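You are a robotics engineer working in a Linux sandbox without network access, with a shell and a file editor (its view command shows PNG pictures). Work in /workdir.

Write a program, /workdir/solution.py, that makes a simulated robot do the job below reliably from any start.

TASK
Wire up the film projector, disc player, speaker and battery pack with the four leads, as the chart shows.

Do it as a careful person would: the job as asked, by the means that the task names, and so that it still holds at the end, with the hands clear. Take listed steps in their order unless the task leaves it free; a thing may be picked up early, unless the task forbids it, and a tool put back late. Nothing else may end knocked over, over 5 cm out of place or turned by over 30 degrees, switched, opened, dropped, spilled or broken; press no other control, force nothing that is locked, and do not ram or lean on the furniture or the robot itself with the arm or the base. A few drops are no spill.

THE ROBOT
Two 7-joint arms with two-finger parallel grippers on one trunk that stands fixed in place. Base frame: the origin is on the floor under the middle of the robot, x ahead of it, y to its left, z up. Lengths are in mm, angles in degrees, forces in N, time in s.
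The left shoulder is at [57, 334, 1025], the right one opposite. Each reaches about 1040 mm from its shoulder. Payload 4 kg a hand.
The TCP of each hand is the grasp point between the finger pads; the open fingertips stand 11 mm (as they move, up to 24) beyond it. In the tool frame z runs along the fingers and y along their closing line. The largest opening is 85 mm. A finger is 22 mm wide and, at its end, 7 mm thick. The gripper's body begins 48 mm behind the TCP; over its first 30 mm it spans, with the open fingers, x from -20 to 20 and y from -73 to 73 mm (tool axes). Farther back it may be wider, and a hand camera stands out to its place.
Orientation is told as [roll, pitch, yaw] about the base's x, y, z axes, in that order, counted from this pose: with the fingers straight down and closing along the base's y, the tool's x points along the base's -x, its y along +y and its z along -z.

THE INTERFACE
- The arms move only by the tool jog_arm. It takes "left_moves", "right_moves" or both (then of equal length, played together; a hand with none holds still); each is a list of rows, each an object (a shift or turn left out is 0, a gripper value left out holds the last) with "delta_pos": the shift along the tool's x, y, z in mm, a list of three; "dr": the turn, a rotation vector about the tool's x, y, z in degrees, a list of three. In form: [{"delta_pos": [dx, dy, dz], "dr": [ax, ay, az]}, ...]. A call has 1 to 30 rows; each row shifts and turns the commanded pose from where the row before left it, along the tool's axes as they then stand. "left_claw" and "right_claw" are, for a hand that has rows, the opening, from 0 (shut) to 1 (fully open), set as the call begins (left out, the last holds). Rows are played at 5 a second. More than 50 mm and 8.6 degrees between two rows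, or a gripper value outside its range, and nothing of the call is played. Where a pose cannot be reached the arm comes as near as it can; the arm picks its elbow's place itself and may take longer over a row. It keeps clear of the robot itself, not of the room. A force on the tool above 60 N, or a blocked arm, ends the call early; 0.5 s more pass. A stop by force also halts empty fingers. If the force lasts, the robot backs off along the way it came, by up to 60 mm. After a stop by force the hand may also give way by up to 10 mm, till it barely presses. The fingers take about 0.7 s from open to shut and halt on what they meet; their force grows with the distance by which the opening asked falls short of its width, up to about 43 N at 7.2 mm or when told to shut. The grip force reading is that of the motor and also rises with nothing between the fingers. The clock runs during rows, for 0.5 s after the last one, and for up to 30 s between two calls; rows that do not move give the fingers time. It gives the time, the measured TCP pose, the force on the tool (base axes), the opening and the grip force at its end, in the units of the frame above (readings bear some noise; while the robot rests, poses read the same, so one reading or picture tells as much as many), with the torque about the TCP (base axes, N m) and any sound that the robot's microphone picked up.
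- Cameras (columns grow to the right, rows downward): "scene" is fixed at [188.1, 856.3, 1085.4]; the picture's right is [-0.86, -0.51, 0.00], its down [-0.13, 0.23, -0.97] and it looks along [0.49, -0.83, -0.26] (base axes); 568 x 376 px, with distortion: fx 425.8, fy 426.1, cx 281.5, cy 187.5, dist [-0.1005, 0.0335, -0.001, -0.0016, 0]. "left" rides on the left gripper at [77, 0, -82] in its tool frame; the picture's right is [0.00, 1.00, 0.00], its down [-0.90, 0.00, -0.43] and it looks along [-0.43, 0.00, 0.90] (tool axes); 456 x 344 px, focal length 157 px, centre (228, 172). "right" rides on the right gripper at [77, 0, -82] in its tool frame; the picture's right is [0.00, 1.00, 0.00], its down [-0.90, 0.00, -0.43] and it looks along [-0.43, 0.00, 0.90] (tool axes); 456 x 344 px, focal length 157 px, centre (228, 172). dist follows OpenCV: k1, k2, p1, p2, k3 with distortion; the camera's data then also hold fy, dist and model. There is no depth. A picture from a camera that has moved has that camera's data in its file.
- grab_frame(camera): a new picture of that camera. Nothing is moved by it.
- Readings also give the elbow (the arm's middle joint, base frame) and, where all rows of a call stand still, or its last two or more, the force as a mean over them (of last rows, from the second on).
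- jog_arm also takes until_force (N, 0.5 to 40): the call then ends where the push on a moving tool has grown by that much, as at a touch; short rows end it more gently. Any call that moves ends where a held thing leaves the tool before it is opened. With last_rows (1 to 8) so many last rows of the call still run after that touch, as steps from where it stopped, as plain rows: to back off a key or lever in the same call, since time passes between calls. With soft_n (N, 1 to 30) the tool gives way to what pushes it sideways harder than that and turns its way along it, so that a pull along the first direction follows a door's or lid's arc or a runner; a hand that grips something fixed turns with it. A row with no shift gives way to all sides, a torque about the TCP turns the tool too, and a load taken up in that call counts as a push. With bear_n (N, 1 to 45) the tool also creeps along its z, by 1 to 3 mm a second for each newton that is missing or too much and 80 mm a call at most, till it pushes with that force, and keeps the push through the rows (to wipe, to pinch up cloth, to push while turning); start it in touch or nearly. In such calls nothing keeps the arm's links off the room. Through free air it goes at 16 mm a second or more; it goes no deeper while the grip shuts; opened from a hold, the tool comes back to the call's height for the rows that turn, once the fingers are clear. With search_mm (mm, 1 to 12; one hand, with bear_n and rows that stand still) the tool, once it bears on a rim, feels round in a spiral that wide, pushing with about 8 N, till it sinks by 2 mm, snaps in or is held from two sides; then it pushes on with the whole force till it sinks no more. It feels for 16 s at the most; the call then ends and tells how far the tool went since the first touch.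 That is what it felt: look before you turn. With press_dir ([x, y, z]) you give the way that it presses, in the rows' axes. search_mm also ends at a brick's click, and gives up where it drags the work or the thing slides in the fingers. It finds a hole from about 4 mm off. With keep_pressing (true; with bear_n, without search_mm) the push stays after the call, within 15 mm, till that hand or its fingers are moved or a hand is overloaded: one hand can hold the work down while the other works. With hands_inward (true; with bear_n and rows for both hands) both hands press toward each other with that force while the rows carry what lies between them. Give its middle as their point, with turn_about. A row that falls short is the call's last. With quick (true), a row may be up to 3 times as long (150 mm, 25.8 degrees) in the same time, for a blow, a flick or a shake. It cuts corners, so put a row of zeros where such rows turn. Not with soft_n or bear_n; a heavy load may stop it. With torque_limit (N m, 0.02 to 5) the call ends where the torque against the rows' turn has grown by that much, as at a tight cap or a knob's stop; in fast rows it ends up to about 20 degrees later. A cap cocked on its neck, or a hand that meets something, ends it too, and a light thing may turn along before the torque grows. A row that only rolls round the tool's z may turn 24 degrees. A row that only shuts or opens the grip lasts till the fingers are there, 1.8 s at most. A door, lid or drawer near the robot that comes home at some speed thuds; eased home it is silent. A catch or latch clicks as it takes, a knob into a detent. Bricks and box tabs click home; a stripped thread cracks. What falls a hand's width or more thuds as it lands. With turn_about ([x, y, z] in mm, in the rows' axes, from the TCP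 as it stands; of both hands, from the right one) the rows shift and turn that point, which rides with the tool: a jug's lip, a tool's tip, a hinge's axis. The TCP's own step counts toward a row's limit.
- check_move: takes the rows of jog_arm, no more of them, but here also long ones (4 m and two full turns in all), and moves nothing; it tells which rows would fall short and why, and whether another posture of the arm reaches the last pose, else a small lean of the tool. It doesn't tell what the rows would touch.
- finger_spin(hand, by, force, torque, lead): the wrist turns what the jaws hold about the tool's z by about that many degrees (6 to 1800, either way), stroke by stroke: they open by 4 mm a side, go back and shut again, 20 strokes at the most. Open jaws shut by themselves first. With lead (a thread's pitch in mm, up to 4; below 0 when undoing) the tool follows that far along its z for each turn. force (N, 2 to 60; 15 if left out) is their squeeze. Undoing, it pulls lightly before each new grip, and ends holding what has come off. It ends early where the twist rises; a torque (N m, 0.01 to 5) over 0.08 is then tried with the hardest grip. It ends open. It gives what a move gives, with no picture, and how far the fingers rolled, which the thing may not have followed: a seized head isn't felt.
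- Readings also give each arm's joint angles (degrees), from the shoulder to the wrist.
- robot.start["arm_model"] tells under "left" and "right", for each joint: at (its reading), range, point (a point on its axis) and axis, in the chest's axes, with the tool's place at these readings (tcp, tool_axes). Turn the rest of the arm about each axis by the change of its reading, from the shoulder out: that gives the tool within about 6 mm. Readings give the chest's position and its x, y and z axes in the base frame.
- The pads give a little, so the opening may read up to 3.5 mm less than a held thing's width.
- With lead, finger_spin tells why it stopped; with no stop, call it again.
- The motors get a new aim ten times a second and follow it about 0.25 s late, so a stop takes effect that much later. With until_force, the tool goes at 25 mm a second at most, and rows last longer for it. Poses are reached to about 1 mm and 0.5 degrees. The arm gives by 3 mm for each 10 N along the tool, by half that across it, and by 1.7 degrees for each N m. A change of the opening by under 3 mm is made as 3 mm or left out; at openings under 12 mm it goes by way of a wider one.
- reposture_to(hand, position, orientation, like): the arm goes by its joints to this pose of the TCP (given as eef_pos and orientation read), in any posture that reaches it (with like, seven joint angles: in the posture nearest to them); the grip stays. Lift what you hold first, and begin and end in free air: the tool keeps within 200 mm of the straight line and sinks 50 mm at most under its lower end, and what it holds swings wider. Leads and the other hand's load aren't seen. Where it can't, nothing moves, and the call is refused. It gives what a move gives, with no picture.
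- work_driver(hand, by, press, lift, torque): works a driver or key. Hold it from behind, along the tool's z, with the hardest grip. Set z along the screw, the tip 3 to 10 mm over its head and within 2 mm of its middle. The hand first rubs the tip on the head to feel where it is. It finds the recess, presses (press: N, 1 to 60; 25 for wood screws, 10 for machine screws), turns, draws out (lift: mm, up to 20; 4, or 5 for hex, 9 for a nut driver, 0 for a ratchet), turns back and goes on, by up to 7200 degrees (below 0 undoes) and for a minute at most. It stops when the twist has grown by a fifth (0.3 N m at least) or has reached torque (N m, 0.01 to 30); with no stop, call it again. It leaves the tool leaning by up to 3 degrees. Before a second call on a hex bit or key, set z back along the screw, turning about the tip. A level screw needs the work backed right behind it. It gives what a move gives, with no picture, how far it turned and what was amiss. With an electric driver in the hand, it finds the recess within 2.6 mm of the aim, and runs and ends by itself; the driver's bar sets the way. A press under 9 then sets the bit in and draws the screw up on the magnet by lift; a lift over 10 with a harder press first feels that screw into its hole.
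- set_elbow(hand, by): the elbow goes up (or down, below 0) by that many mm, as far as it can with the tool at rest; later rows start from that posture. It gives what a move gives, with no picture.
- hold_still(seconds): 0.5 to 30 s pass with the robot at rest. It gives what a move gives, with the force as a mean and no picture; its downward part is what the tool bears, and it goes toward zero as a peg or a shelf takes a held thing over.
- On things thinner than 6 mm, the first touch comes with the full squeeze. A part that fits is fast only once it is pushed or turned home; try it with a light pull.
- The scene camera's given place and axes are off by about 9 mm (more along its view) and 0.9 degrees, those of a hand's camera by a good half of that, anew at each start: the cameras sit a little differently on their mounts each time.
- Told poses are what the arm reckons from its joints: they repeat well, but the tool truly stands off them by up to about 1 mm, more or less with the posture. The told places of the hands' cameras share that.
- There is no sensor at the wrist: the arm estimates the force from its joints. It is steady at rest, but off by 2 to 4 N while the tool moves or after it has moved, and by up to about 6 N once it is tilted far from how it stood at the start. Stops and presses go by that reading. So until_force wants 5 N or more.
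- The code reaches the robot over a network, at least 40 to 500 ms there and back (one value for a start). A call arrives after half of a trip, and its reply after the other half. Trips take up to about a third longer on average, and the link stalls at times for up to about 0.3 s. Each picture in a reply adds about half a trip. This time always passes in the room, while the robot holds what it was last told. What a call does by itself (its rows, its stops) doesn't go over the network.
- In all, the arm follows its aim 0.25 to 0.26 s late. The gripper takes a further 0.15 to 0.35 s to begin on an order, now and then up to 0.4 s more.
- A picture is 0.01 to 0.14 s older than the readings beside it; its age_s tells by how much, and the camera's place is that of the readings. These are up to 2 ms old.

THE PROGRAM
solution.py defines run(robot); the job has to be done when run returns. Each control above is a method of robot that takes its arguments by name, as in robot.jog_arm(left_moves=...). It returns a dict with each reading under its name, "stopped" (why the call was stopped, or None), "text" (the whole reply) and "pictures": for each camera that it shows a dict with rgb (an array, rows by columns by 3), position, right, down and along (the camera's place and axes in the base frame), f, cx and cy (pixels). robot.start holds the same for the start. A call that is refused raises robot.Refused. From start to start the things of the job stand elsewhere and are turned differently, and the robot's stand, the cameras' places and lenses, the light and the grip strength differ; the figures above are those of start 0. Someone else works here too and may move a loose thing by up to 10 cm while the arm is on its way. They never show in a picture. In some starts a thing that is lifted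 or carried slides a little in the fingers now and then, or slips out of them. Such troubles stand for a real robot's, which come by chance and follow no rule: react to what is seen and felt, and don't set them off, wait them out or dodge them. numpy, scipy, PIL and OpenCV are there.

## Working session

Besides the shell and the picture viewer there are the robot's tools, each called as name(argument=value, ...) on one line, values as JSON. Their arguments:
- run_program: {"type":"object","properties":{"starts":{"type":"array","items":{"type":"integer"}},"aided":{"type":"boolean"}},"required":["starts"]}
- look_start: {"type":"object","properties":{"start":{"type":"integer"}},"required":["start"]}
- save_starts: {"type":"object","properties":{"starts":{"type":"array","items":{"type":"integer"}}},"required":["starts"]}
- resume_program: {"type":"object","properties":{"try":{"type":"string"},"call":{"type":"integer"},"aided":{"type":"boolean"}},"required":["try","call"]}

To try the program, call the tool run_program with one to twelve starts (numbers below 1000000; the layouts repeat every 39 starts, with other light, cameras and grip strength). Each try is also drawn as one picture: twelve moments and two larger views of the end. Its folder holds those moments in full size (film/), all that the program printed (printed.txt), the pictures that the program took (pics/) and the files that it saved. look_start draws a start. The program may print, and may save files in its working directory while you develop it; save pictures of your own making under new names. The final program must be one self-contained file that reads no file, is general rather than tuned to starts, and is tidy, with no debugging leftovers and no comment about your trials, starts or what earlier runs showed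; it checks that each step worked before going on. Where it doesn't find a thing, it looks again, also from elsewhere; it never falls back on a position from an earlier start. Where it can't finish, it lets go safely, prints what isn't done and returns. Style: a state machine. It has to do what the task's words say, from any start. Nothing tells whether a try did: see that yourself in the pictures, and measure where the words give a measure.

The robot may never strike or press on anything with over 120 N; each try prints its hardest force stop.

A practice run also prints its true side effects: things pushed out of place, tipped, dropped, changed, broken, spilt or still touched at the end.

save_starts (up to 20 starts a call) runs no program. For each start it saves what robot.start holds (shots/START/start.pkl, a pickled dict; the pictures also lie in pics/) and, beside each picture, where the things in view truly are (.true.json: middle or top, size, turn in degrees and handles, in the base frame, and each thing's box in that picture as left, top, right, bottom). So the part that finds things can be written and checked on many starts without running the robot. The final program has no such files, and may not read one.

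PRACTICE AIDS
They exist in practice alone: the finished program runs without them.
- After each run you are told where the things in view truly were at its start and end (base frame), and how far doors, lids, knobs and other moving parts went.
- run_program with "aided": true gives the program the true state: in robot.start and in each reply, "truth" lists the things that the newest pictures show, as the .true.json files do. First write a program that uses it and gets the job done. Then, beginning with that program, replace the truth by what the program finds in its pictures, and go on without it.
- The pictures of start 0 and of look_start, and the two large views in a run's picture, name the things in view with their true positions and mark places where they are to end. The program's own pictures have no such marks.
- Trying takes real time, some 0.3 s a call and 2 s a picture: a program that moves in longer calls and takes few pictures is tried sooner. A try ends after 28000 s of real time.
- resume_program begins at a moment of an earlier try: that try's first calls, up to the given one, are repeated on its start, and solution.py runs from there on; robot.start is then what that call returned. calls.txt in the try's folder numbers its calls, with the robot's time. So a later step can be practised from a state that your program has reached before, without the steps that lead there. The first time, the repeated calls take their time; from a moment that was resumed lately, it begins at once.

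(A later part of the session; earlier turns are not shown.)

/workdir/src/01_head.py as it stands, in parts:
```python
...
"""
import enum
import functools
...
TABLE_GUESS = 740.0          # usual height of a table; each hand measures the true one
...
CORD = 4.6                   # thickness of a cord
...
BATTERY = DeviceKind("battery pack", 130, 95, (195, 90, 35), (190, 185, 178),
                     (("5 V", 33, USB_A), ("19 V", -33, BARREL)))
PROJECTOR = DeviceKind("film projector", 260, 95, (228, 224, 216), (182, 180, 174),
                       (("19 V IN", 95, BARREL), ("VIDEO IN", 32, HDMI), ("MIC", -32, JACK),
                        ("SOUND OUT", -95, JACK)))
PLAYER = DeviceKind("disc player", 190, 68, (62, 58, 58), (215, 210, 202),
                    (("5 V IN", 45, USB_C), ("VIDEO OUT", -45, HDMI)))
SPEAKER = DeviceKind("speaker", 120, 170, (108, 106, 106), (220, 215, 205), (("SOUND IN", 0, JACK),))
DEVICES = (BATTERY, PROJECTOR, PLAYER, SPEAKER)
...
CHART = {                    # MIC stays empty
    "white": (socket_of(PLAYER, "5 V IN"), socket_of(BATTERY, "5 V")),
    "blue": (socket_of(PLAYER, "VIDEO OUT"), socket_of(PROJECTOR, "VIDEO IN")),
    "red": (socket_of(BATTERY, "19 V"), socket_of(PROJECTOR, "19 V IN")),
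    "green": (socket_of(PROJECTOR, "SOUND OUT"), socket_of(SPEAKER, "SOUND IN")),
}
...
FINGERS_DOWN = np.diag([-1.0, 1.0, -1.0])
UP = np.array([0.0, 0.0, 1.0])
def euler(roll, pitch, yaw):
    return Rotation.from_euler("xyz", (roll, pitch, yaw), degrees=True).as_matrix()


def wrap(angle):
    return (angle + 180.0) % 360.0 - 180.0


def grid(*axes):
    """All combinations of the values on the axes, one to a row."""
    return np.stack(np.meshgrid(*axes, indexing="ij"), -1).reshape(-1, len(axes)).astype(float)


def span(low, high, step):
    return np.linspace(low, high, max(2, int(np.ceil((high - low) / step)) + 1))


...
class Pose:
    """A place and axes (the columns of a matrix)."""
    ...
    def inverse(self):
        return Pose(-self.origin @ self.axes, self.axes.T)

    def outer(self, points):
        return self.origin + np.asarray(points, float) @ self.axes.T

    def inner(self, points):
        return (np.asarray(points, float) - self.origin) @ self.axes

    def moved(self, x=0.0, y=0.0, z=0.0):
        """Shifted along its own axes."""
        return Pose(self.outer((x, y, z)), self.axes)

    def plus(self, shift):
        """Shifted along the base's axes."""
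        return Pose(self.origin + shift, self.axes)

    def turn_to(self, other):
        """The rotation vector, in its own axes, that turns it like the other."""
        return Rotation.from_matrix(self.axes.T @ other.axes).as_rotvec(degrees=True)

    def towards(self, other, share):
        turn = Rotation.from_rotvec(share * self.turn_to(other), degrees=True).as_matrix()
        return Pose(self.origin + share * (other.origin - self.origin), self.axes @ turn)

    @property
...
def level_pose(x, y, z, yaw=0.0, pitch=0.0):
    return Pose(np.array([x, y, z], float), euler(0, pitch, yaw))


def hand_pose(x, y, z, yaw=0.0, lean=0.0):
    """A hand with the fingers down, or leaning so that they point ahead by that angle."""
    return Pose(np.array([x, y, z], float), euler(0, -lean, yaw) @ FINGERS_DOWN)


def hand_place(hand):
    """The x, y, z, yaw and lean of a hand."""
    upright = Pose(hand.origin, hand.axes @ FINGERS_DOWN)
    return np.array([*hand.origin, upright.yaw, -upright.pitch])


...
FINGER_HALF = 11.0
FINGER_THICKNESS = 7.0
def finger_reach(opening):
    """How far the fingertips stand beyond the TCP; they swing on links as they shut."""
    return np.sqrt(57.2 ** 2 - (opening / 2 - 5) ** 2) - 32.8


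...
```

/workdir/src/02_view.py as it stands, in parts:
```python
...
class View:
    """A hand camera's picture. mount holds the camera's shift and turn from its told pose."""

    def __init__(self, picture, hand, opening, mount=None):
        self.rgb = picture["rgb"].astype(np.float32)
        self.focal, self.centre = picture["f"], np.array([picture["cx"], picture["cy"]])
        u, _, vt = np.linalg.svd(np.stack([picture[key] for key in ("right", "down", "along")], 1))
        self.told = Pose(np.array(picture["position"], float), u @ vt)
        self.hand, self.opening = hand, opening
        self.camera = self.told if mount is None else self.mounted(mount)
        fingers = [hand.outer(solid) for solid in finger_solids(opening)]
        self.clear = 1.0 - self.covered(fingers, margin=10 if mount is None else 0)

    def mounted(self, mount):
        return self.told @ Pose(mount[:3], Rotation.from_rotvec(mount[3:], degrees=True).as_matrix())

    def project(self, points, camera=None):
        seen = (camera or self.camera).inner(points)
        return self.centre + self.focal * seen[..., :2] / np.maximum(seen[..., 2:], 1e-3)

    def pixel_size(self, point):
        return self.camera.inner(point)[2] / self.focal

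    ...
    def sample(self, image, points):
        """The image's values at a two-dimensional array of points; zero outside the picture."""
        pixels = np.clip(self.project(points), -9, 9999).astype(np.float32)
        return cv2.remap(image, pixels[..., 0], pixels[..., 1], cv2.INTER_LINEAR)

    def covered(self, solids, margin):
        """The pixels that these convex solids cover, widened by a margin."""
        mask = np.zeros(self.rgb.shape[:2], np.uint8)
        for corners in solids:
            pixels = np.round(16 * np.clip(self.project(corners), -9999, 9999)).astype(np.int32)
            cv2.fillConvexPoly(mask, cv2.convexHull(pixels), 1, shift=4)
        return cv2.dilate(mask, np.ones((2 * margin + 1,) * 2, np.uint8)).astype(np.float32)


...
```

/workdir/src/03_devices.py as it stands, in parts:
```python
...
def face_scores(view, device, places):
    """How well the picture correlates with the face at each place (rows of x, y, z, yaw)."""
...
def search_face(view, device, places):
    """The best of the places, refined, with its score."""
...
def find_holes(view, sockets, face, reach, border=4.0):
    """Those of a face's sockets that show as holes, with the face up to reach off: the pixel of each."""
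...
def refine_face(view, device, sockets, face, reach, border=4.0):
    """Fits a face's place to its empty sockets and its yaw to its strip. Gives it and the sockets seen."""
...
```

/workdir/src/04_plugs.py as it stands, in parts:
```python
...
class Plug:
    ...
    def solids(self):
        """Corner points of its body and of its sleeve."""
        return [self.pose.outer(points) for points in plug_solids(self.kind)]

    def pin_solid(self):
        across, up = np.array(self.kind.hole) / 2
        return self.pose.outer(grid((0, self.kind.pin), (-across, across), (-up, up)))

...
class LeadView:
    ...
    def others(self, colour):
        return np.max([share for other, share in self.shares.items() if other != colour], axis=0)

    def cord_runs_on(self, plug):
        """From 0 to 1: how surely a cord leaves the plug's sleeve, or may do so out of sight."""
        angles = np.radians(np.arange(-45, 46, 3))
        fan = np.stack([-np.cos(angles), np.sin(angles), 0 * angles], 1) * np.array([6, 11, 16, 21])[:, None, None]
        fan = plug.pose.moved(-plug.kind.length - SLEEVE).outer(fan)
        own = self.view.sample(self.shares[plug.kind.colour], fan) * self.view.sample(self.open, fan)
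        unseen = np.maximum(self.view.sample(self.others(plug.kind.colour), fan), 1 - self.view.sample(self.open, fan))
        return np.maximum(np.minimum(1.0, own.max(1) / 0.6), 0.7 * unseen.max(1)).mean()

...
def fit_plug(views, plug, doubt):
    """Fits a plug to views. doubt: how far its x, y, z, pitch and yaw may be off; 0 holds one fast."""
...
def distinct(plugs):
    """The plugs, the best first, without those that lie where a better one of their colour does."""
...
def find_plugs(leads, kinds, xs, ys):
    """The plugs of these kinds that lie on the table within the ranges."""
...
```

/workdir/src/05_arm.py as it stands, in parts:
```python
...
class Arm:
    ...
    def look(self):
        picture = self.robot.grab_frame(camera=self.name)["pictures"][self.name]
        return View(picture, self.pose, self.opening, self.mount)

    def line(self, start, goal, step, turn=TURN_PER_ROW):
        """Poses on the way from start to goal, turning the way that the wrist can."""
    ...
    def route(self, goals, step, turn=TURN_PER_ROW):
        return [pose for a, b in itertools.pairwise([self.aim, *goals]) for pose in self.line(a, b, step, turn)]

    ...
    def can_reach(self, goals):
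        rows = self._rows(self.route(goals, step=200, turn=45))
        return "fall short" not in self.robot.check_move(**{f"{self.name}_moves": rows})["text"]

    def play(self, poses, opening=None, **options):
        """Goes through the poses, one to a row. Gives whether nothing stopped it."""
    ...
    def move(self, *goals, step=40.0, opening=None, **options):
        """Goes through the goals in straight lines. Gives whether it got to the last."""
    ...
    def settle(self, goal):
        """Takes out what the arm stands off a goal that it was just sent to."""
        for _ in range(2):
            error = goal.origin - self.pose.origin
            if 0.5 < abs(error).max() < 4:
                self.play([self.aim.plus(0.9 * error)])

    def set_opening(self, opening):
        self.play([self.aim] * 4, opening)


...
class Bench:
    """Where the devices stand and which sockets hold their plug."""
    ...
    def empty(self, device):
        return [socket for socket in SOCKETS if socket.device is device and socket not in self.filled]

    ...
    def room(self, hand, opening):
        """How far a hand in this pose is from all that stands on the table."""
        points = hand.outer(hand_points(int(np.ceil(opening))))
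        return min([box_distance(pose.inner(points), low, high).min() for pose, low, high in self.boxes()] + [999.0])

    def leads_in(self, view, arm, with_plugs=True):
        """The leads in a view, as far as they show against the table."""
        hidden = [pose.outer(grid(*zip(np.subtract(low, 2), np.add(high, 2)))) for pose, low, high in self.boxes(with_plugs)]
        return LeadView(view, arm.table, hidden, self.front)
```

```bash
cd /workdir; python - <<'E'
s=open('src/01_head.py').read()
s=s.replace('''def hand_pose(x, y, z, yaw=0.0, lean=0.0):
    """A hand with the fingers down, or leaning so that they point ahead by that angle."""
    return Pose(np.array([x, y, z], float), euler(0, -lean, yaw) @ FINGERS_DOWN)''','''def hand_pose(x, y, z, yaw=0.0, lean=0.0, roll=0.0):
    """A hand with the fingers down, or leaning so that they point ahead by that angle."""
    return Pose(np.array([x, y, z], float), euler(roll, -lean, yaw) @ FINGERS_DOWN)''')
s=s.replace('''    """The x, y, z, yaw and lean of a hand."""
    upright = Pose(hand.origin, hand.axes @ FINGERS_DOWN)
    return np.array([*hand.origin, upright.yaw, -upright.pitch])''','''    """The x, y, z, yaw, lean and roll of a hand."""
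    roll, pitch, yaw = Rotation.from_matrix(hand.axes @ FINGERS_DOWN).as_euler("xyz", degrees=True)
    return np.array([*hand.origin, yaw, -pitch, roll])''')
s=s.replace('''    def towards(self, other, share):
        turn = Rotation.from_rotvec(share * self.turn_to(other), degrees=True).as_matrix()
        return Pose(self.origin + share * (other.origin - self.origin), self.axes @ turn)
''','''    def turned(self, turn):
        """Turned by a rotation vector in its own axes."""
        return Pose(self.origin, self.axes @ Rotation.from_rotvec(turn, degrees=True).as_matrix())
''')
open('src/01_head.py','w').write(s)
s=open('src/02_view.py').read()
s=s.replace("return self.told @ Pose(mount[:3], Rotation.from_rotvec(mount[3:], degrees=True).as_matrix())","return self.told.moved(*mount[:3]).turned(mount[3:])")
s=s.replace('''            pixels = np.round(16 * np.clip(self.project(corners), -9999, 9999)).astype(np.int32)
            cv2.fillConvexPoly(mask, cv2.convexHull(pixels), 1, shift=4)
''','''            depth = self.camera.inner(corners)[:, 2] - self.NEAREST
            cuts = [a + (b - a) * p / (p - q) for a, p in zip(corners, depth) if p > 0
                    for b, q in zip(corners[depth < 0], depth[depth < 0])]
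            if depth.max() > 0:
                pixels = self.project(np.vstack([corners[depth > 0], *cuts]))
                cv2.fillConvexPoly(mask, cv2.convexHull(np.round(16 * pixels).astype(np.int32)), 1, shift=4)
''')
s=s.replace('''from its told pose."""

''','''from its told pose."""
    NEAREST = 10.0

''')
open('src/02_view.py','w').write(s)
s=open('src/04_plugs.py').read()
s=s.replace('''    def cord_runs_on(self''','''    def clutter(self, apart_from=None):
        """Pictures of all that lies on the table, and of what is thicker than a cord."""
        taken = (np.max(list(self.shares.values()), axis=0) * self.open > 0.5).astype(np.float32)
        if apart_from:
            taken *= 1 - self.view.covered(apart_from.solids() + [apart_from.pin_solid()], 1)
        size = self.view.pixel_size(apart_from.middle) if apart_from else 1.0
        disc = cv2.getStructuringElement(cv2.MORPH_ELLIPSE, (2 * int(1.0 * CORD / size) + 1,) * 2)
        return taken, cv2.morphologyEx(taken, cv2.MORPH_OPEN, disc)

    def cord_runs_on(self''')
open('src/04_plugs.py','w').write(s)
E
cat > src/06_grasp.py <<'E'
# ---------------------------------------------------------------------------------------------
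# Planning grasps
# ---------------------------------------------------------------------------------------------

TIP_GAP = 0.8                # between the shut fingertips and the table
SOCKET_LEANS = (20, 27, 33)  # the hand leans back to keep clear of the devices


@dataclass(frozen=True)
class Grasp:
    """A way to take a plug: good for plugging it in, or else only for laying it elsewhere."""
    hand: Pose
    opening: float
    for_socket: bool


@dataclass(frozen=True)
class Footing:
    """Where the fingertips stand beside a plug: behind its front, over the table, and off its sides."""
    back: float
    height: float
    left: float
    right: float

    def hand(self, plug, table, turn, lean):
        axes = hand_pose(0, 0, 0, plug.pose.yaw + turn, lean).axes
        tips = plug.pose.outer((-self.back, (self.left - self.right) / 2, 0))
        tips[2] = table + self.height + FINGER_HALF * abs(np.sin(np.radians(lean)))
        return Pose(tips - finger_reach(plug.kind.width) * axes[:, 2], axes)

    def opening(self, plug):
        return plug.kind.width + self.left + self.right

    def depth(self, plug, table):
        """How far the fingers' rear corners reach below the plug's axis."""
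        return plug.pose.outer((-min(plug.kind.length, self.back + FINGER_HALF), 0, 0))[2] - table - self.height

    def blocked_area(self, plug, leads, clutter):
        """The area of other things where the fingers come down and shut."""
        half, outside = plug.kind.width / 2, FINGER_THICKNESS + 1.0
        across = np.concatenate([np.arange(half + 0.5, half + self.left + outside),
                                 -np.arange(half + 0.5, half + self.right + outside)])
        points = plug.pose.outer(grid(np.arange(-FINGER_HALF, FINGER_HALF + 1) - self.back, across, (0,)))[None]
        points[..., 2] = leads.table + CORD / 2
        cords, plugs = clutter
        return leads.view.sample(plugs if self.height > CORD else cords, points).sum()


def free_footings(plug, leads):
    """The footings that are free of other things, the best first."""
    clutter = leads.clutter(apart_from=plug)
    sides = ((6, 6), (3, 3), (1.2, 5), (5, 1.2), (1.5, 1.5))
    footings = [Footing(back, height, *gaps) for height in (TIP_GAP, CORD + 0.4)
                for back in (14.5, 18, 21, 12, 7) for gaps in sides]
    return [footing for footing in footings if footing.blocked_area(plug, leads, clutter) < 4]


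def grasps_for(plug, footings, socket, arm, bench):
    """Yields the grasps that keep clear of the devices, first those that serve for plugging in."""
    def fits(hand, opening):
        return all(bench.room(hand.plus(up * UP), opening) > 3 for up in (0, 15, 30, 45, 60))

    firm = [f for f in footings if f.back > 13 and f.depth(plug, arm.table) > 2.5]
    for footing, lean in itertools.product(firm[:4], SOCKET_LEANS):
        hand = footing.hand(plug, arm.table, 0, lean)
        home = bench.seat(socket, arm) @ plug.pose.inverse() @ hand
        if fits(hand, footing.opening(plug)) and min(bench.room(home, plug.kind.width + 12), 9) > 2.5:
            yield Grasp(hand, footing.opening(plug), True)
    light = [f for f in footings if f.depth(plug, arm.table) > (0.3 if plug.kind.is_round else -1.5)]
    for footing, lean, turn in itertools.product(light[:4], (0, 12, -12, 25, -25), (0, 180)):
        hand = footing.hand(plug, arm.table, turn, lean)
        if fits(hand, footing.opening(plug)):
            yield Grasp(hand, footing.opening(plug), False)


def free_spot(leads, near, front):
    """A place for a plug's middle, near a point, with room for the fingers round it."""
    xs, ys = front + np.arange(-230, -20, 2.0), near[1] + np.arange(-170, 171, 2.0)
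    points = grid(xs, ys, (leads.table + CORD / 2,)).reshape(len(xs), len(ys), 3)
    taken = leads.view.sample(leads.clutter()[0], points) + 0.2 * (1 - leads.view.sample(leads.open, points))
    crowd = cv2.blur(taken, (21, 27)) + 0.5 * cv2.blur(taken, (35, 41))
    cost = 900 * crowd + np.linalg.norm(points[..., :2] - near[:2], axis=-1)
    cost[(xs > front - 65) | (xs < front - 190)] = np.inf
    return points[np.unravel_index(cost.argmin(), cost.shape)]


E
cat > src/07_job.py <<'E'
# ---------------------------------------------------------------------------------------------
# The job
# ---------------------------------------------------------------------------------------------


class State(enum.Enum):
    SURVEY = enum.auto()         # find the devices
    CALIBRATE = enum.auto()      # find how the cameras sit on the hands
    CHOOSE = enum.auto()         # find the next plug
    APPROACH = enum.auto()       # look at it closely and plan the grasp
    GRIP = enum.auto()
    SIGHT = enum.auto()          # carry it to its socket and line it up
    PUSH = enum.auto()
    RELEASE = enum.auto()
    LAY_DOWN = enum.auto()       # put it where it can be taken well
    INSPECT = enum.auto()        # look over all plugs
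    FINISH = enum.auto()
    DONE = enum.auto()


@dataclass
class Errand:
    """One plug on its way to one socket."""
    plug: Plug
    socket: Socket
    arm: Arm = None
    grasp: Grasp = None
    views: list = field(default_factory=list)
    held: Pose = None            # the plug in the tool frame
    held_look: Pose = None       # the same, as the camera made it out just after the grip
    pushes: int = 0


class Job:
    LEAD_ORDER = ("red", "green", "blue", "white")
    MOST_ERRANDS = 40
    CARRY_HEIGHT = 62.0
    PUSH_FORCE = 46.0
    PUSH_OFFSETS = ((0, 0), (0, 0), (0, 1.7), (0, -1.7), (0, 3.2), (0, -3.2))

    def __init__(self, robot):
        self.robot = robot
        self.left, self.right = Arm(robot, "left"), Arm(robot, "right")
        self.bench = Bench()
        self.errand = None
        self.errands = 0
        self.setbacks = collections.Counter()        # by lead
        self.last_seen = {}                          # by lead: the y of its loose plugs

    def run(self):
        state = State.SURVEY
        while state is not State.DONE:
            try:
                state = getattr(self, state.name.lower())()
            except self.robot.Refused as refusal:
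                print(f"A call was refused: {refusal}")
                state = State.DONE if state is State.FINISH else State.FINISH

    # ----- getting about

    def other(self, arm):
        return self.right if arm is self.left else self.left

    def arms_for(self, y):
        """Both arms, the one that is better placed for work at y first."""
        return (self.left, self.right) if y > 0 else (self.right, self.left)

    def way(self, arm, start, goal):
        """Goals that lead from start to goal round the devices."""
        least = min(8.0, self.bench.room(start, arm.opening) - 1, self.bench.room(goal, arm.opening) - 1)
        for back, up in ((0, 0), (0, 50), (50, 30), (50, 100), (110, 60), (0, 200), (110, 200)):
            shift = np.array([-back, 0, up])
            goals = [start.plus(shift), goal.plus(shift), goal] if back or up else [goal]
            poses = [pose for a, b in itertools.pairwise([start, *goals]) for pose in arm.line(a, b, 15, 10)]
            if all(self.bench.room(pose, arm.opening) > least for pose in poses):
                break
        return goals

    def travel(self, arm, goal, **options):
        other = self.other(arm)
        if arm.side * (goal.origin[1] - other.aim.origin[1]) < 400:
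            self.park(other)
        return arm.move(*self.way(arm, arm.aim, goal), **options)

    def park(self, arm):
        goal = hand_pose(420, arm.side * 560, arm.table + 250)
        if np.linalg.norm(arm.aim.origin - goal.origin) > 10:
            arm.move(*self.way(arm, arm.aim, goal), step=48)

    def look_from(self, arm, hand, **options):
        self.travel(arm, hand, **options)
        return arm.look()

    def facing(self, arm, device, back, left, up, yaw, lean):
        """A hand that looks at a point of a device's face from that far back, and clear of the others."""
        face = self.bench.face(device, arm)
        hand = hand_pose(*face.outer((0, left, up)), yaw, lean).plus(euler(0, 0, yaw) @ (-back, 0, 0))
        while self.bench.room(hand, arm.opening) < 20:
            hand = hand.plus((-10, 0, 0))
        return hand

    # ----- the devices

    def survey(self):
        first_look = {self.left: (BATTERY, PLAYER), self.right: (SPEAKER, PROJECTOR)}
        for attempt, (x, y, z, lean) in enumerate(((500, 270, 930, 28), (490, 150, 920, 32), (490, 390, 920, 32),
                                                   (490, 0, 950, 28), (430, 270, 980, 25))):
            for arm in (self.left, self.right):
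                missing = [d for d in (DEVICES if attempt else first_look[arm]) if d not in self.bench.faces]
                if missing:
                    view = self.look_from(arm, hand_pose(x, arm.side * y, z, 0, lean))
                    self.spot_devices(view, missing)
                    self.confirm_devices(arm, [d for d in missing if d in self.bench.faces])
            if len(self.bench.faces) == len(DEVICES):
                return State.CALIBRATE
        print("Not found:", ", ".join(d.name for d in DEVICES if d not in self.bench.faces))
        return State.FINISH

    def spot_devices(self, view, devices):
        for device in devices:
            y = view.camera.origin[1]
            places = grid(span(590, 850, 7), span(y - 420, y + 420, 5), (TABLE_GUESS,), (-4, 4))
            for known, face in self.bench.faces.items():
                beside = abs(places[:, 1] - face.origin[1]) > (known.width + device.width) / 2
                places = places[beside & (abs(places[:, 0] - face.origin[0]) < 120)]
            if len(places):
                face, score = search_face(view, device, places)
                if score > 0.6:
                    self.bench.faces[device] = face

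    def confirm_devices(self, arm, devices):
        """Forgets those whose sockets don't show from near."""
        for device in devices:
            if not self.locate(arm, device, least=max(1, len(device.sockets) - 1)):
                del self.bench.faces[device]

    def locate(self, arm, device, least=1, **options):
        """Measures a device anew by its empty sockets, from elsewhere if need be."""
        sockets = self.bench.empty(device)
        middle = np.mean([socket.offset for socket in sockets])
        for back, left, up, yaw in ((100, 0, 115, 0), (90, 45, 100, 15), (90, -45, 100, -15)):
            view = self.look_from(arm, self.facing(arm, device, back, middle + left, up, yaw, 35), **options)
            face = self.bench.face(device, arm)
            for reach in (0, 110):
                if reach:
                    places = np.array([*face.origin, 0]) + grid(span(-reach, reach, 6), span(-reach, reach, 5), (0,), (-8, 0, 8))
                    face, _ = search_face(view, device, places)
                found, seen = refine_face(view, device, sockets, face, reach=22)
                likeness = face_scores(view, device, np.array([[*found.origin, found.yaw]]))[0]
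                if len(seen) >= least and likeness > 0.5:
                    self.bench.faces[device] = found
                    return True
        return False

    def calibrate(self):
        stands = ((90, 120, 0, 35), (75, 90, -25, 30), (75, 90, 25, 30), (60, 110, 0, 45), (60, 62, 0, 10), (45, 56, 0, 20))
        for arm, device, lefts in ((self.right, PROJECTOR, (0, -125, 60)), (self.left, BATTERY, (0, 120, -110))):
            sightings, error = [], np.inf
            for left, (back, up, yaw, lean) in itertools.product(lefts, stands):
                view = self.look_from(arm, self.facing(arm, device, back, left, up, yaw, lean))
                for near in DEVICES:
                    face = self.bench.face(near, arm)
                    if abs(face.origin[1] - view.hand.origin[1]) < near.width / 2 + 130:
                        holes = find_holes(view, self.bench.empty(near), face, reach=22 if error > 1.5 else 12)
                        sightings += [(view, socket, pixel) for socket, pixel in holes.items()]
                if len(sightings) > 3:
                    arm.mount, arm.table, faces, error = calibrate(sightings, self.bench.faces)
                    counts = collections.Counter(socket.device for _, socket, _ in sightings)
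                    self.bench.faces.update({d: face for d, face in faces.items() if counts[d] > 3})
                if error < 0.45:
                    break
            if error > 1.5:
                print(f"The {arm.name} camera could not be calibrated.")
                return State.FINISH
        return State.CHOOSE

    # ----- from the table into the fingers

    def open_sockets(self, colour):
        return [socket for socket in CHART[colour] if socket not in self.bench.filled]

    def choose(self):
        self.errand = None
        leads = [colour for colour in self.LEAD_ORDER if self.open_sockets(colour)]
        if not leads:
            return State.INSPECT
        self.errands += 1
        if self.errands > self.MOST_ERRANDS:
            return State.FINISH
        colour = min(leads, key=lambda c: (self.setbacks[c] // 2, len(self.open_sockets(c))))
        errands = self.errands_for(colour, self.search(colour))
        if not errands:
            print(f"No loose {colour} plug is in sight.")
            self.setbacks[colour] += 2
            return State.CHOOSE
        self.errand = errands[self.setbacks[colour] % len(errands)]
        return State.APPROACH

    def search(self, colour):
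        """The loose plugs of a lead, looked for from one place after the other."""
        sockets, front = self.open_sockets(colour), self.bench.front
        row = [face.origin[1] for face in self.bench.faces.values()]
        likely = self.last_seen.get(colour) or [np.mean([self.bench.seat(s, self.left).origin[1] for s in CHART[colour]])]
        ys = [*likely, *sorted(span(min(row) - 120, max(row) + 160, 230), key=lambda y: abs(y - likely[0]))]
        plugs = []
        for (back, lean), y in itertools.product(((145, 10), (45, 0), (220, 0)), ys):
            arm = self.arms_for(y)[0]
            leads = self.bench.leads_in(self.look_from(arm, hand_pose(front - back, y, arm.table + 150, 0, lean)), arm)
            plugs = distinct(plugs + find_plugs(leads, {socket.kind for socket in sockets},
                                                front + np.arange(-340, 70, 2.0), y + np.arange(-270, 271, 2.0)))
            if sum(plug.score > 0.7 for plug in plugs) >= len(sockets):
                break
        plugs = sorted(plugs[:len(sockets)], key=lambda plug: -plug.middle[1])
        self.last_seen[colour] = [np.mean([plug.middle[1] for plug in plugs])] if plugs else None
        return plugs

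    def errands_for(self, colour, plugs):
        """Pairs the plugs, given from left to right, with sockets; the shortest way first."""
        sockets = self.open_sockets(colour)
        if len(plugs) == len(sockets) and len({socket.kind for socket in sockets}) == 1:
            pairs = list(zip(plugs, sorted(sockets, key=lambda s: -self.bench.seat(s, self.left).origin[1])))
        else:
            pairs = [(plug, socket) for plug in plugs for socket in sockets if socket.kind is plug.kind]
        errands = [Errand(plug, socket) for plug, socket in pairs]
        return sorted(errands, key=lambda e: np.linalg.norm(self.bench.seat(e.socket, self.left).origin - e.plug.middle))

    def set_back(self, reason):
        print(f"{self.errand.socket}: {reason}")
        self.setbacks[self.errand.plug.kind.colour] += 1
        return State.CHOOSE

    def approach(self):
        errand = self.errand
        seat = self.bench.seat(errand.socket, self.left)
        arms = self.arms_for((errand.plug.middle[1] + seat.origin[1]) / 2 + 1.5 * errand.plug.pose.yaw)
        for for_socket, arm in itertools.product((True, False), arms):
            if arm.side * errand.plug.middle[1] < -260 or (for_socket and arm.side * seat.origin[1] < -220):
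                continue
            if arm is not errand.arm:
                errand.arm = arm
                if not self.look_down():
                    return self.set_back("the plug is no longer where it was")
            errand.grasp = self.plan_grasp(for_socket)
            if errand.grasp:
                return State.GRIP
        return self.set_back("there is no room for the fingers at the plug")

    def look_down(self):
        """Looks at the errand's plug from as steeply above as the devices allow."""
        errand, arm = self.errand, self.errand.arm
        x, y, _ = errand.plug.middle
        for ahead, up in ((45, 80), (20, 80), (-5, 80), (45, 145), (0, 150), (-40, 150), (-80, 150)):
            hand = hand_pose(x + ahead, y, arm.table + up)
            if self.bench.room(hand, 40) > 12:
                break
        leads = self.bench.leads_in(self.look_from(arm, hand, opening=40), arm)
        kinds = {socket.kind for socket in self.open_sockets(errand.plug.kind.colour)}
        plugs = find_plugs(leads, kinds, x + np.arange(-70, 71, 2.0), y + np.arange(-70, 71, 2.0))
        plugs = [plug for plug in plugs if np.linalg.norm(plug.middle - errand.plug.middle) < 25 and plug.kind is errand.plug.kind]
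        if plugs:
            errand.plug, errand.views = plugs[0], [leads]
        return bool(plugs)

    def plan_grasp(self, for_socket):
        errand, arm = self.errand, self.errand.arm
        footings = free_footings(errand.plug, errand.views[0])
        for grasp in grasps_for(errand.plug, footings, errand.socket, arm, self.bench):
            if grasp.for_socket != for_socket:
                continue
            end = self.bench.seat(errand.socket, arm) if for_socket else level_pose(*errand.plug.pose.origin)
            if arm.can_reach([grasp.hand, end @ errand.plug.pose.inverse() @ grasp.hand]):
                return grasp
        return None

    def grip(self):
        errand, arm = self.errand, self.errand.arm
        view = self.look_from(arm, errand.grasp.hand.plus(48 * UP), opening=errand.grasp.opening)
        errand.views.append(self.bench.leads_in(view, arm))
        plug = fit_plug(errand.views, errand.plug, (10, 10, 2, 6, 20))
        if plug.score < 0.6:
            return self.set_back("the plug has moved")
        errand.plug = self.resting(plug, errand.views)
        errand.grasp = self.plan_grasp(errand.grasp.for_socket)
        if not errand.grasp:
            return self.set_back("there is no room for the fingers at the plug")
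        hand, opening, kind = errand.grasp.hand, errand.grasp.opening, plug.kind
        arm.move(hand.plus(48 * UP), opening=opening)
        arm.move(hand.plus(14 * UP), step=20)
        arm.settle(hand.plus(14 * UP))
        arm.play([arm.aim.plus(-7 * UP), arm.aim.plus(-14 * UP)])
        if arm.force[2] > 12 or abs(arm.pose.origin[2] - hand.origin[2]) > 2.5:
            arm.move(hand.plus(self.CARRY_HEIGHT * UP))
            return self.set_back("the fingers came down on something")
        arm.set_opening(0)
        if abs(arm.opening - kind.width) > 1.6:
            arm.set_opening(opening)
            arm.move(hand.plus(self.CARRY_HEIGHT * UP))
            return self.set_back(f"the fingers shut to {arm.opening} mm")
        self.note_hold()
        arm.move(hand.plus(self.CARRY_HEIGHT * UP), step=16)
        return State.SIGHT if errand.grasp.for_socket else State.LAY_DOWN

    def resting(self, plug, views):
        """The plug as fitted if it clearly lies on something, or else flat on the table."""
        height = self.errand.arm.table + plug.kind.height / 2
        if plug.middle[2] - height > 1.2:
            return plug
        flat = level_pose(*plug.middle[:2], height, plug.pose.yaw).moved(plug.kind.length / 2)
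        return fit_plug(views, replace(plug, pose=flat), (10, 10, 0, 0, 20))

    def note_hold(self):
        """Notes how the plug lies in the fingers, which have centred it between them."""
        errand, arm = self.errand, self.errand.arm
        hand, plug = arm.pose, errand.plug
        middle = hand.outer(hand.inner(plug.middle) * (1, 0, 1))
        across = hand.axes[:, 1] * np.sign(hand.axes[:, 1] @ plug.pose.axes[:, 1])
        ahead = plug.pose.axes[:, 0] - (plug.pose.axes[:, 0] @ across) * across
        ahead /= np.linalg.norm(ahead)
        pose = Pose(middle, np.stack([ahead, across, np.cross(ahead, across)], 1)).moved(plug.kind.length / 2)
        errand.held = hand.inverse() @ pose
        errand.held_look = self.make_out_hold()

    def make_out_hold(self):
        """The held plug's pose in the tool frame, as the camera sees it; None if it doesn't."""
        errand, arm = self.errand, self.errand.arm
        leads = self.bench.leads_in(arm.look(), arm)
        plug = fit_plug([leads], Plug(errand.plug.kind, arm.pose @ errand.held), (0, 0, 4, 12, 0))
        return arm.pose.inverse() @ plug.pose if plug.score > 0.5 else None

    # ----- from the fingers into the socket

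    def holding(self, gap, left=0.0, up=0.0, pitch=0.0):
        """The hand's pose with the pin's end that far before its socket."""
        errand = self.errand
        pose = self.bench.seat(errand.socket, errand.arm).moved(-gap - errand.plug.kind.pin, left, up)
        return pose.turned((0, pitch, 0)) @ errand.held.inverse()

    def still_holds(self):
        return abs(self.errand.arm.opening - self.errand.plug.kind.width) < 2.0

    def sight(self):
        errand, arm, socket = self.errand, self.errand.arm, self.errand.socket
        aside = 45.0 * np.sign(self.bench.seat(socket, arm).inner(arm.pose.origin)[1] + 1e-6)
        self.travel(arm, self.holding(55, aside, 32, pitch=18), step=22)
        if not self.still_holds():
            return self.dropped()
        now = self.make_out_hold()
        if now is None or errand.held_look is None:
            print(f"{socket}: the plug doesn't show in the fingers as it should")
            return State.LAY_DOWN
        slide = errand.held_look.inverse() @ now
        if abs(slide.origin[2]) > 1.6 or abs(slide.pitch) > 6:
            print(f"{socket}: the plug has slid in the fingers")
            return State.LAY_DOWN
        if not (self.sees_socket(self.holding(55, aside, 32), 22, 4.0) or self.locate(arm, socket.device, step=22)):
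            print(f"{socket}: the socket doesn't show")
            return State.LAY_DOWN
        self.sees_socket(self.holding(16), 5, 2.5)
        return State.PUSH if self.still_holds() else self.dropped()

    def sees_socket(self, hand, reach, border):
        """Looks from there for the errand's socket, and notes where its device stands."""
        arm, socket = self.errand.arm, self.errand.socket
        view = self.look_from(arm, hand, step=22)
        face, seen = refine_face(view, socket.device, self.bench.empty(socket.device),
                                 self.bench.face(socket.device, arm), reach, border)
        if socket in seen:
            self.bench.faces[socket.device] = face
        return socket in seen

    def dropped(self):
        arm = self.errand.arm
        arm.set_opening(self.errand.plug.kind.width + 12)
        arm.move(arm.aim.plus(30 * UP))
        return self.set_back("the plug has slipped out of the fingers")

    def push(self):
        errand, arm = self.errand, self.errand.arm
        start = self.holding(2.5, *self.PUSH_OFFSETS[errand.pushes])
        errand.pushes += 1
        arm.move(start, step=8)
        arm.settle(start)
        if self.press(start, self.bench.seat(errand.socket, arm).axes):
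            return State.RELEASE
        self.ease_off()
        arm.move(self.holding(20), step=6)
        if not self.still_holds():
            return self.dropped()
        print(f"{errand.socket}: the plug didn't go home")
        return State.SIGHT if errand.pushes < len(self.PUSH_OFFSETS) else State.LAY_DOWN

    def press(self, start, axes):
        """Pushes along the axes' x step by step, keeping the yielding arm in line. Gives whether it snapped."""
        arm = self.errand.arm
        front = self.errand.held.origin
        arm.sounds = ""
        for _ in range(40):
            off = (arm.pose.outer(front) - start.outer(front)) @ axes
            force = arm.force @ axes
            if "snap" in arm.sounds or -force[0] > self.PUSH_FORCE or np.hypot(*force[1:]) > 18 or off[0] > 55:
                break
            step = np.array([2.5, *(0.15 * force[1:] - 0.7 * off[1:])])
            aim = arm.aim.plus(axes @ step)
            straight = aim.turned(0.4 * arm.pose.turn_to(start))
            if not arm.play([straight.plus(aim.outer(front) - straight.outer(front))] * 3):
                break
        return "snap" in arm.sounds

    def ease_off(self):
        """Takes the load off the arm and leaves the hand where it is."""
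        arm = self.errand.arm
        arm.play(arm.route([arm.pose], step=6) + [arm.pose])

    def release(self):
        errand, arm, socket = self.errand, self.errand.arm, self.errand.socket
        self.ease_off()
        seat = self.bench.seat(socket, arm)
        self.bench.faces[socket.device] = self.bench.faces[socket.device].moved(seat.inner(arm.pose.outer(errand.held.origin))[0])
        arm.set_opening(errand.plug.kind.width + 12)
        arm.move(arm.aim.plus(seat.axes @ (-4, 0, 25)), arm.aim.plus(seat.axes @ (-20, 0, 60)), step=20)
        self.bench.filled.add(socket)
        print(f"{socket}: plugged in")
        return State.CHOOSE

    def lay_down(self):
        errand, arm = self.errand, self.errand.arm
        self.put_down()
        return self.set_back("the plug is laid down to be taken anew")

    def put_down(self):
        errand, arm = self.errand, self.errand.arm
        kind = errand.plug.kind
        leads = self.bench.leads_in(arm.look(), arm) if errand.grasp.for_socket else errand.views[0]
        spot = free_spot(leads, Plug(kind, arm.pose @ errand.held).middle, self.bench.front)
        hand = level_pose(*spot[:2], arm.table + kind.height / 2).moved(kind.length / 2) @ errand.held.inverse()
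        tips = hand.outer(grid((-FINGER_HALF, FINGER_HALF), (0,), (finger_reach(kind.width),)))
        hand = hand.plus(max(1.0, arm.table + 2.0 - tips[:, 2].min()) * UP)
        self.travel(arm, hand.plus(self.CARRY_HEIGHT * UP), step=22)
        arm.move(hand.plus(14 * UP), step=16)
        arm.move(hand, step=5, until_force=8)
        arm.set_opening(kind.width + 12)
        arm.move(hand.plus(self.CARRY_HEIGHT * UP), step=25)
        self.last_seen[kind.colour] = [spot[1]]

    # ----- the end

    def inspect(self):
        return State.FINISH

    def finish(self):
        for arm in (self.left, self.right):
            self.park(arm)
        missing = [str(socket) for sockets in CHART.values() for socket in sockets if socket not in self.bench.filled]
        print("Not plugged in: " + "; ".join(missing) if missing else "All four leads are plugged in.")
        return State.DONE


def run(robot):
    Job(robot).run()
E
sed -i 's/^import enum$/import collections\nimport enum/' src/01_head.py
cat > dev.py <<'E'


# ======== development only ========
import pickle, time as _time
np.set_printoptions(precision=1, suppress=True, linewidth=200)
DEV = {'n': 0, 'truth': [], 'job': None, 'state': ''}
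def _tp(colour, near):
    c = [t for t in DEV['truth'] if t['name'] == colour + ' plug']
    if not c: return None
    return min(c, key=lambda t: np.linalg.norm(np.array(t['centre']) - near))
def _cmp(plug):
    t = _tp(plug.kind.colour, plug.middle)
    if t is None: return ''
    c = plug.pose.outer((plug.kind.pin - t['size'][2] / 2, 0, 0))
    return 'true-est %s dyaw %.0f tilt %s' % ((np.array(t['centre']) - c) @ plug.pose.axes, wrap(t['yaw'] + 90 - plug.pose.yaw), t['tilt'])
_look = Arm.look
def _dlook(self):
    r = self.robot.grab_frame(camera=self.name)
    DEV['truth'] = r.get('truth', []); DEV['n'] += 1
    j = DEV['job']
    pickle.dump(dict(pic=dict(r['pictures'][self.name]), hand=(self.pose.origin, self.pose.axes), opening=self.opening, mount=self.mount, table=self.table, arm=self.name,
                     truth=DEV['truth'], state=DEV['state'], faces={d.name: (*f.origin, f.yaw) for d, f in j.bench.faces.items()},
                     filled=[(s.device.name, s.label) for s in j.bench.filled]), open('v%03d.pkl' % DEV['n'], 'wb'))
    return View(r['pictures'][self.name], self.pose, self.opening, self.mount)
Arm.look = _dlook
def _wrap(cls, name, after):
    f = getattr(cls, name)
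    def g(self, *a, **k):
        r = f(self, *a, **k); after(self, r, *a); return r
    setattr(cls, name, g)
def _state(name):
    f = getattr(Job, name)
    def g(self):
        DEV['job'] = self; DEV['state'] = name
        r = f(self)
        e = self.errand
        print('  #%s -> %s v%d t=%.0f %s' % (name, r.name, DEV['n'], max(a.reading['t'] for a in (self.left, self.right)), e.arm.name if e and e.arm else ''))
        return r
    setattr(Job, name, g)
for _s in State:
    if _s.name != 'DONE': _state(_s.name.lower())
_wrap(Job, 'calibrate', lambda j, r: print('  #cal', [(a.mount, round(a.table, 2)) for a in (j.left, j.right)], {d.name[0]: np.array([*f.origin[:2], f.yaw]) for d, f in j.bench.faces.items()}))
_wrap(Job, 'search', lambda j, r, c: print('  #search', c, [(p.kind.name, p.middle[:2], round(p.pose.yaw), round(float(p.score), 2)) for p in r]))
_wrap(Job, 'resting', lambda j, r, p, v: print('  #stereo dz %.2f pitch %.1f score %.2f | used dz %.2f %s' % (p.middle[2] - j.errand.arm.table - p.kind.height / 2, p.pose.pitch, p.score, r.middle[2] - j.errand.arm.table - p.kind.height / 2, _cmp(r))))
_wrap(Job, 'plan_grasp', lambda j, r, fs: print('  #plan', j.errand.arm.name, fs, r and (hand_place(r.hand), r.opening)))
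def _hold(j, r):
    e = j.errand; d = r and e.held.inverse() @ r
    print('  #hold w', e.arm.opening, d and 'dz %.2f pitch %.1f' % (d.origin[2], d.pitch), _cmp(Plug(e.plug.kind, e.arm.pose @ e.held)))
_wrap(Job, 'make_out_hold', _hold)
def _sees(j, r, *a):
    e = j.errand; f = j.bench.faces[e.socket.device]; t = [t for t in DEV['truth'] if t['name'] == e.socket.device.name]
    tf = t and level_pose(*t[0]['centre'][:2], 740, t[0]['yaw'] + 90).moved(-t[0]['size'][1] / 2)
    print('  #sees', r, np.array([*f.origin[:2], f.yaw]), tf and np.array([*tf.origin[:2], tf.yaw]))
_wrap(Job, 'sees_socket', _sees)
_press = Job.press
def _dpress(self, start, axes, *a, **k):
    arm = self.errand.arm; log = []; play = arm.play; front = self.errand.held.origin
    def p(*a, **k):
        r = play(*a, **k); log.append((*((arm.pose.outer(front) - start.outer(front)) @ axes - (2.5, 0, 0)), *(arm.force @ axes))); return r
    arm.play = p
    try: r = _press(self, start, axes, *a, **k)
    finally: del arm.play
    log = np.array(log)
    print('  #press', self.errand.plug.kind.name, 'SNAP' if r else 'FAIL', arm.sounds, (arm.reading['stopped'] or '')[:60], 'maxF %.0f' % -log[:, 3].min(), 'lat', abs(log[:, 4:]).max(0), 'off', abs(log[:, 1:3]).max(0), ' '.join('%.1f:%.0f' % (l[0], -l[3]) for l in log))
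    return r
Job.press = _dpress
def _moved(arm, r, *goals):
    if not r: print('  #MOVE SHORT', arm.name, hand_place(goals[-1]), hand_place(arm.pose), arm.force, (arm.reading['stopped'] or '')[:100])
_wrap(Arm, 'move', _moved)
E
cat > mk.sh <<'E'
cd /workdir; cat src/0*.py > solution.py; [ "$1" = final ] || cat dev.py >> solution.py; python -c "import solution"
E
sh mk.sh
```

```text
(no output)
```

run_program(starts=[0], aided=true)

```text
start 0: the program ran to its end; ended at 1659 s after 1394 calls; force stops 0; side effects: none; picture: runs/011_start0/film.png
truly, at the start (base frame, mm): white lead middle [457.0, 356.0, 738.0]; white plug middle [537.0, 439.0, 745.0], turned -81.0 degrees; white plug middle [560.0, 301.0, 745.0], turned -81.0 degrees; blue lead middle [546.0, 33.0, 742.0]; blue plug middle [654.0, 166.0, 746.0], turned -91.0 degrees; blue plug middle [648.0, -104.0, 746.0], turned -91.0 degrees; red lead middle [589.0, 18.0, 742.0]; red plug middle [686.0, 26.0, 746.0], turned -113.0 degrees; red plug middle [651.0, -57.0, 746.0], turned -113.0 degrees; green lead middle [558.0, -234.0, 742.0]; green plug middle [654.0, -197.0, 745.0], turned -98.0 degrees; green plug middle [640.0, -296.0, 745.0], turned -98.0 degrees
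truly, at the end (base frame, mm): white lead middle [632.0, 312.0, 756.0]; white plug middle [715.0, 413.0, 775.0], turned -88.0 degrees; white plug middle [716.0, 215.0, 776.0], turned -94.0 degrees; blue lead middle [623.0, 137.0, 748.0]; blue plug middle [716.0, 323.0, 776.0], turned -88.0 degrees; blue plug middle [646.0, -86.0, 747.0], turned -124.0 degrees; red lead middle [614.0, 83.0, 753.0]; red plug middle [717.0, 147.0, 776.0], turned -89.0 degrees; red plug middle [655.0, -30.0, 747.0], turned -123.0 degrees; green lead middle [631.0, -204.0, 759.0]; green plug middle [719.0, -140.0, 776.0], turned -91.0 degrees; green plug middle [718.0, -265.0, 776.0], turned -90.0 degrees
8 t=1575 right
  #search blue [('HDMI', array([646.5, -93.5]), -33, 0.88)]
  #choose -> APPROACH v309 t=1576 
  #plan right True (array([638.3, -88.1, 767.7, -33. ,  20. ,   0. ]), 33)
  #approach -> GRIP v310 t=1579 right
  #stereo dz 1.59 pitch 1.6 score 0.90 | used dz 1.59 true-est [ 0.8 -0.3 -1. ] dyaw -0 tilt 87
  #plan right True (array([637.6, -87.8, 767.7, -32.9,  20. ,   0. ]), 33)
  #hold w 20.8 dz -0.39 pitch -2.5 true-est [ 0.8 -0.4 -1. ] dyaw -0 tilt 87
  #grip -> SIGHT v312 t=1592 right
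  #hold w 20.8 dz 3.03 pitch -7.5 true-est [ 0.6 -0.3 -1.1] dyaw 0 tilt 71
VIDEO IN of the film projector: the plug has slid in the fingers
  #sight -> LAY_DOWN v313 t=1594 right
VIDEO IN of the film projector: the plug is laid down to be taken anew
  #lay_down -> CHOOSE v314 t=1602 right
  #search red [('barrel', array([664.3, -10.1]), -38, 0.79)]
  #choose -> APPROACH v315 t=1604 
  #plan right True (array([657.6,  -4.7, 767.9, -36.8,  20. ,   0. ]), 24)
  #approach -> GRIP v316 t=1607 right
  #stereo dz 0.80 pitch -4.1 score 0.82 | used dz 0.00 true-est [ 0.1 -0.4  0.6] dyaw 1 tilt 88
  #plan right True (array([657.1,  -4.4, 767.9, -36.7,  20. ,   0. ]), 24)
  #hold w 12.0 dz 1.49 pitch -12.3 true-est [ 0.1 -0.   0.6] dyaw -0 tilt 88
  #grip -> SIGHT v318 t=1618 right
  #hold w 12.0 dz -3.01 pitch 4.5 true-est [-0.5  0.2 -0.3] dyaw -2 tilt 70
19 V IN of the film projector: the plug has slid in the fingers
  #sight -> LAY_DOWN v319 t=1620 right
19 V IN of the film projector: the plug is laid down to be taken anew
  #lay_down -> CHOOSE v320 t=1628 right
  #search red [('barrel', array([657.3, -32.4]), -35, 0.76)]
  #choose -> APPROACH v321 t=1629 
  #plan right True (array([650.3, -27.1, 767.9, -34.4,  20. ,  -0. ]), 24)
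  #approach -> GRIP v322 t=1631 right
  #stereo dz 0.59 pitch -2.2 score 0.82 | used dz 0.00 true-est [-0.  -0.1  0.6] dyaw 0 tilt 87
  #plan right True (array([649.8, -26.9, 767.9, -34.3,  20. ,   0. ]), 24)
  #hold w 11.6 dz 2.71 pitch -19.1 true-est [-0.   0.   0.6] dyaw -0 tilt 87
  #grip -> SIGHT v324 t=1642 right
  #hold w 11.6 dz -2.13 pitch 3.2 true-est [-0.3  0.2  0.5] dyaw -3 tilt 69
19 V IN of the film projector: the plug has slid in the fingers
  #sight -> LAY_DOWN v325 t=1644 right
19 V IN of the film projector: the plug is laid down to be taken anew
  #lay_down -> CHOOSE v326 t=1652 right
  #choose -> FINISH v326 t=1652 
Not plugged in: VIDEO IN of the film projector; 19 V IN of the film projector
  #finish -> DONE v326 t=1659
```

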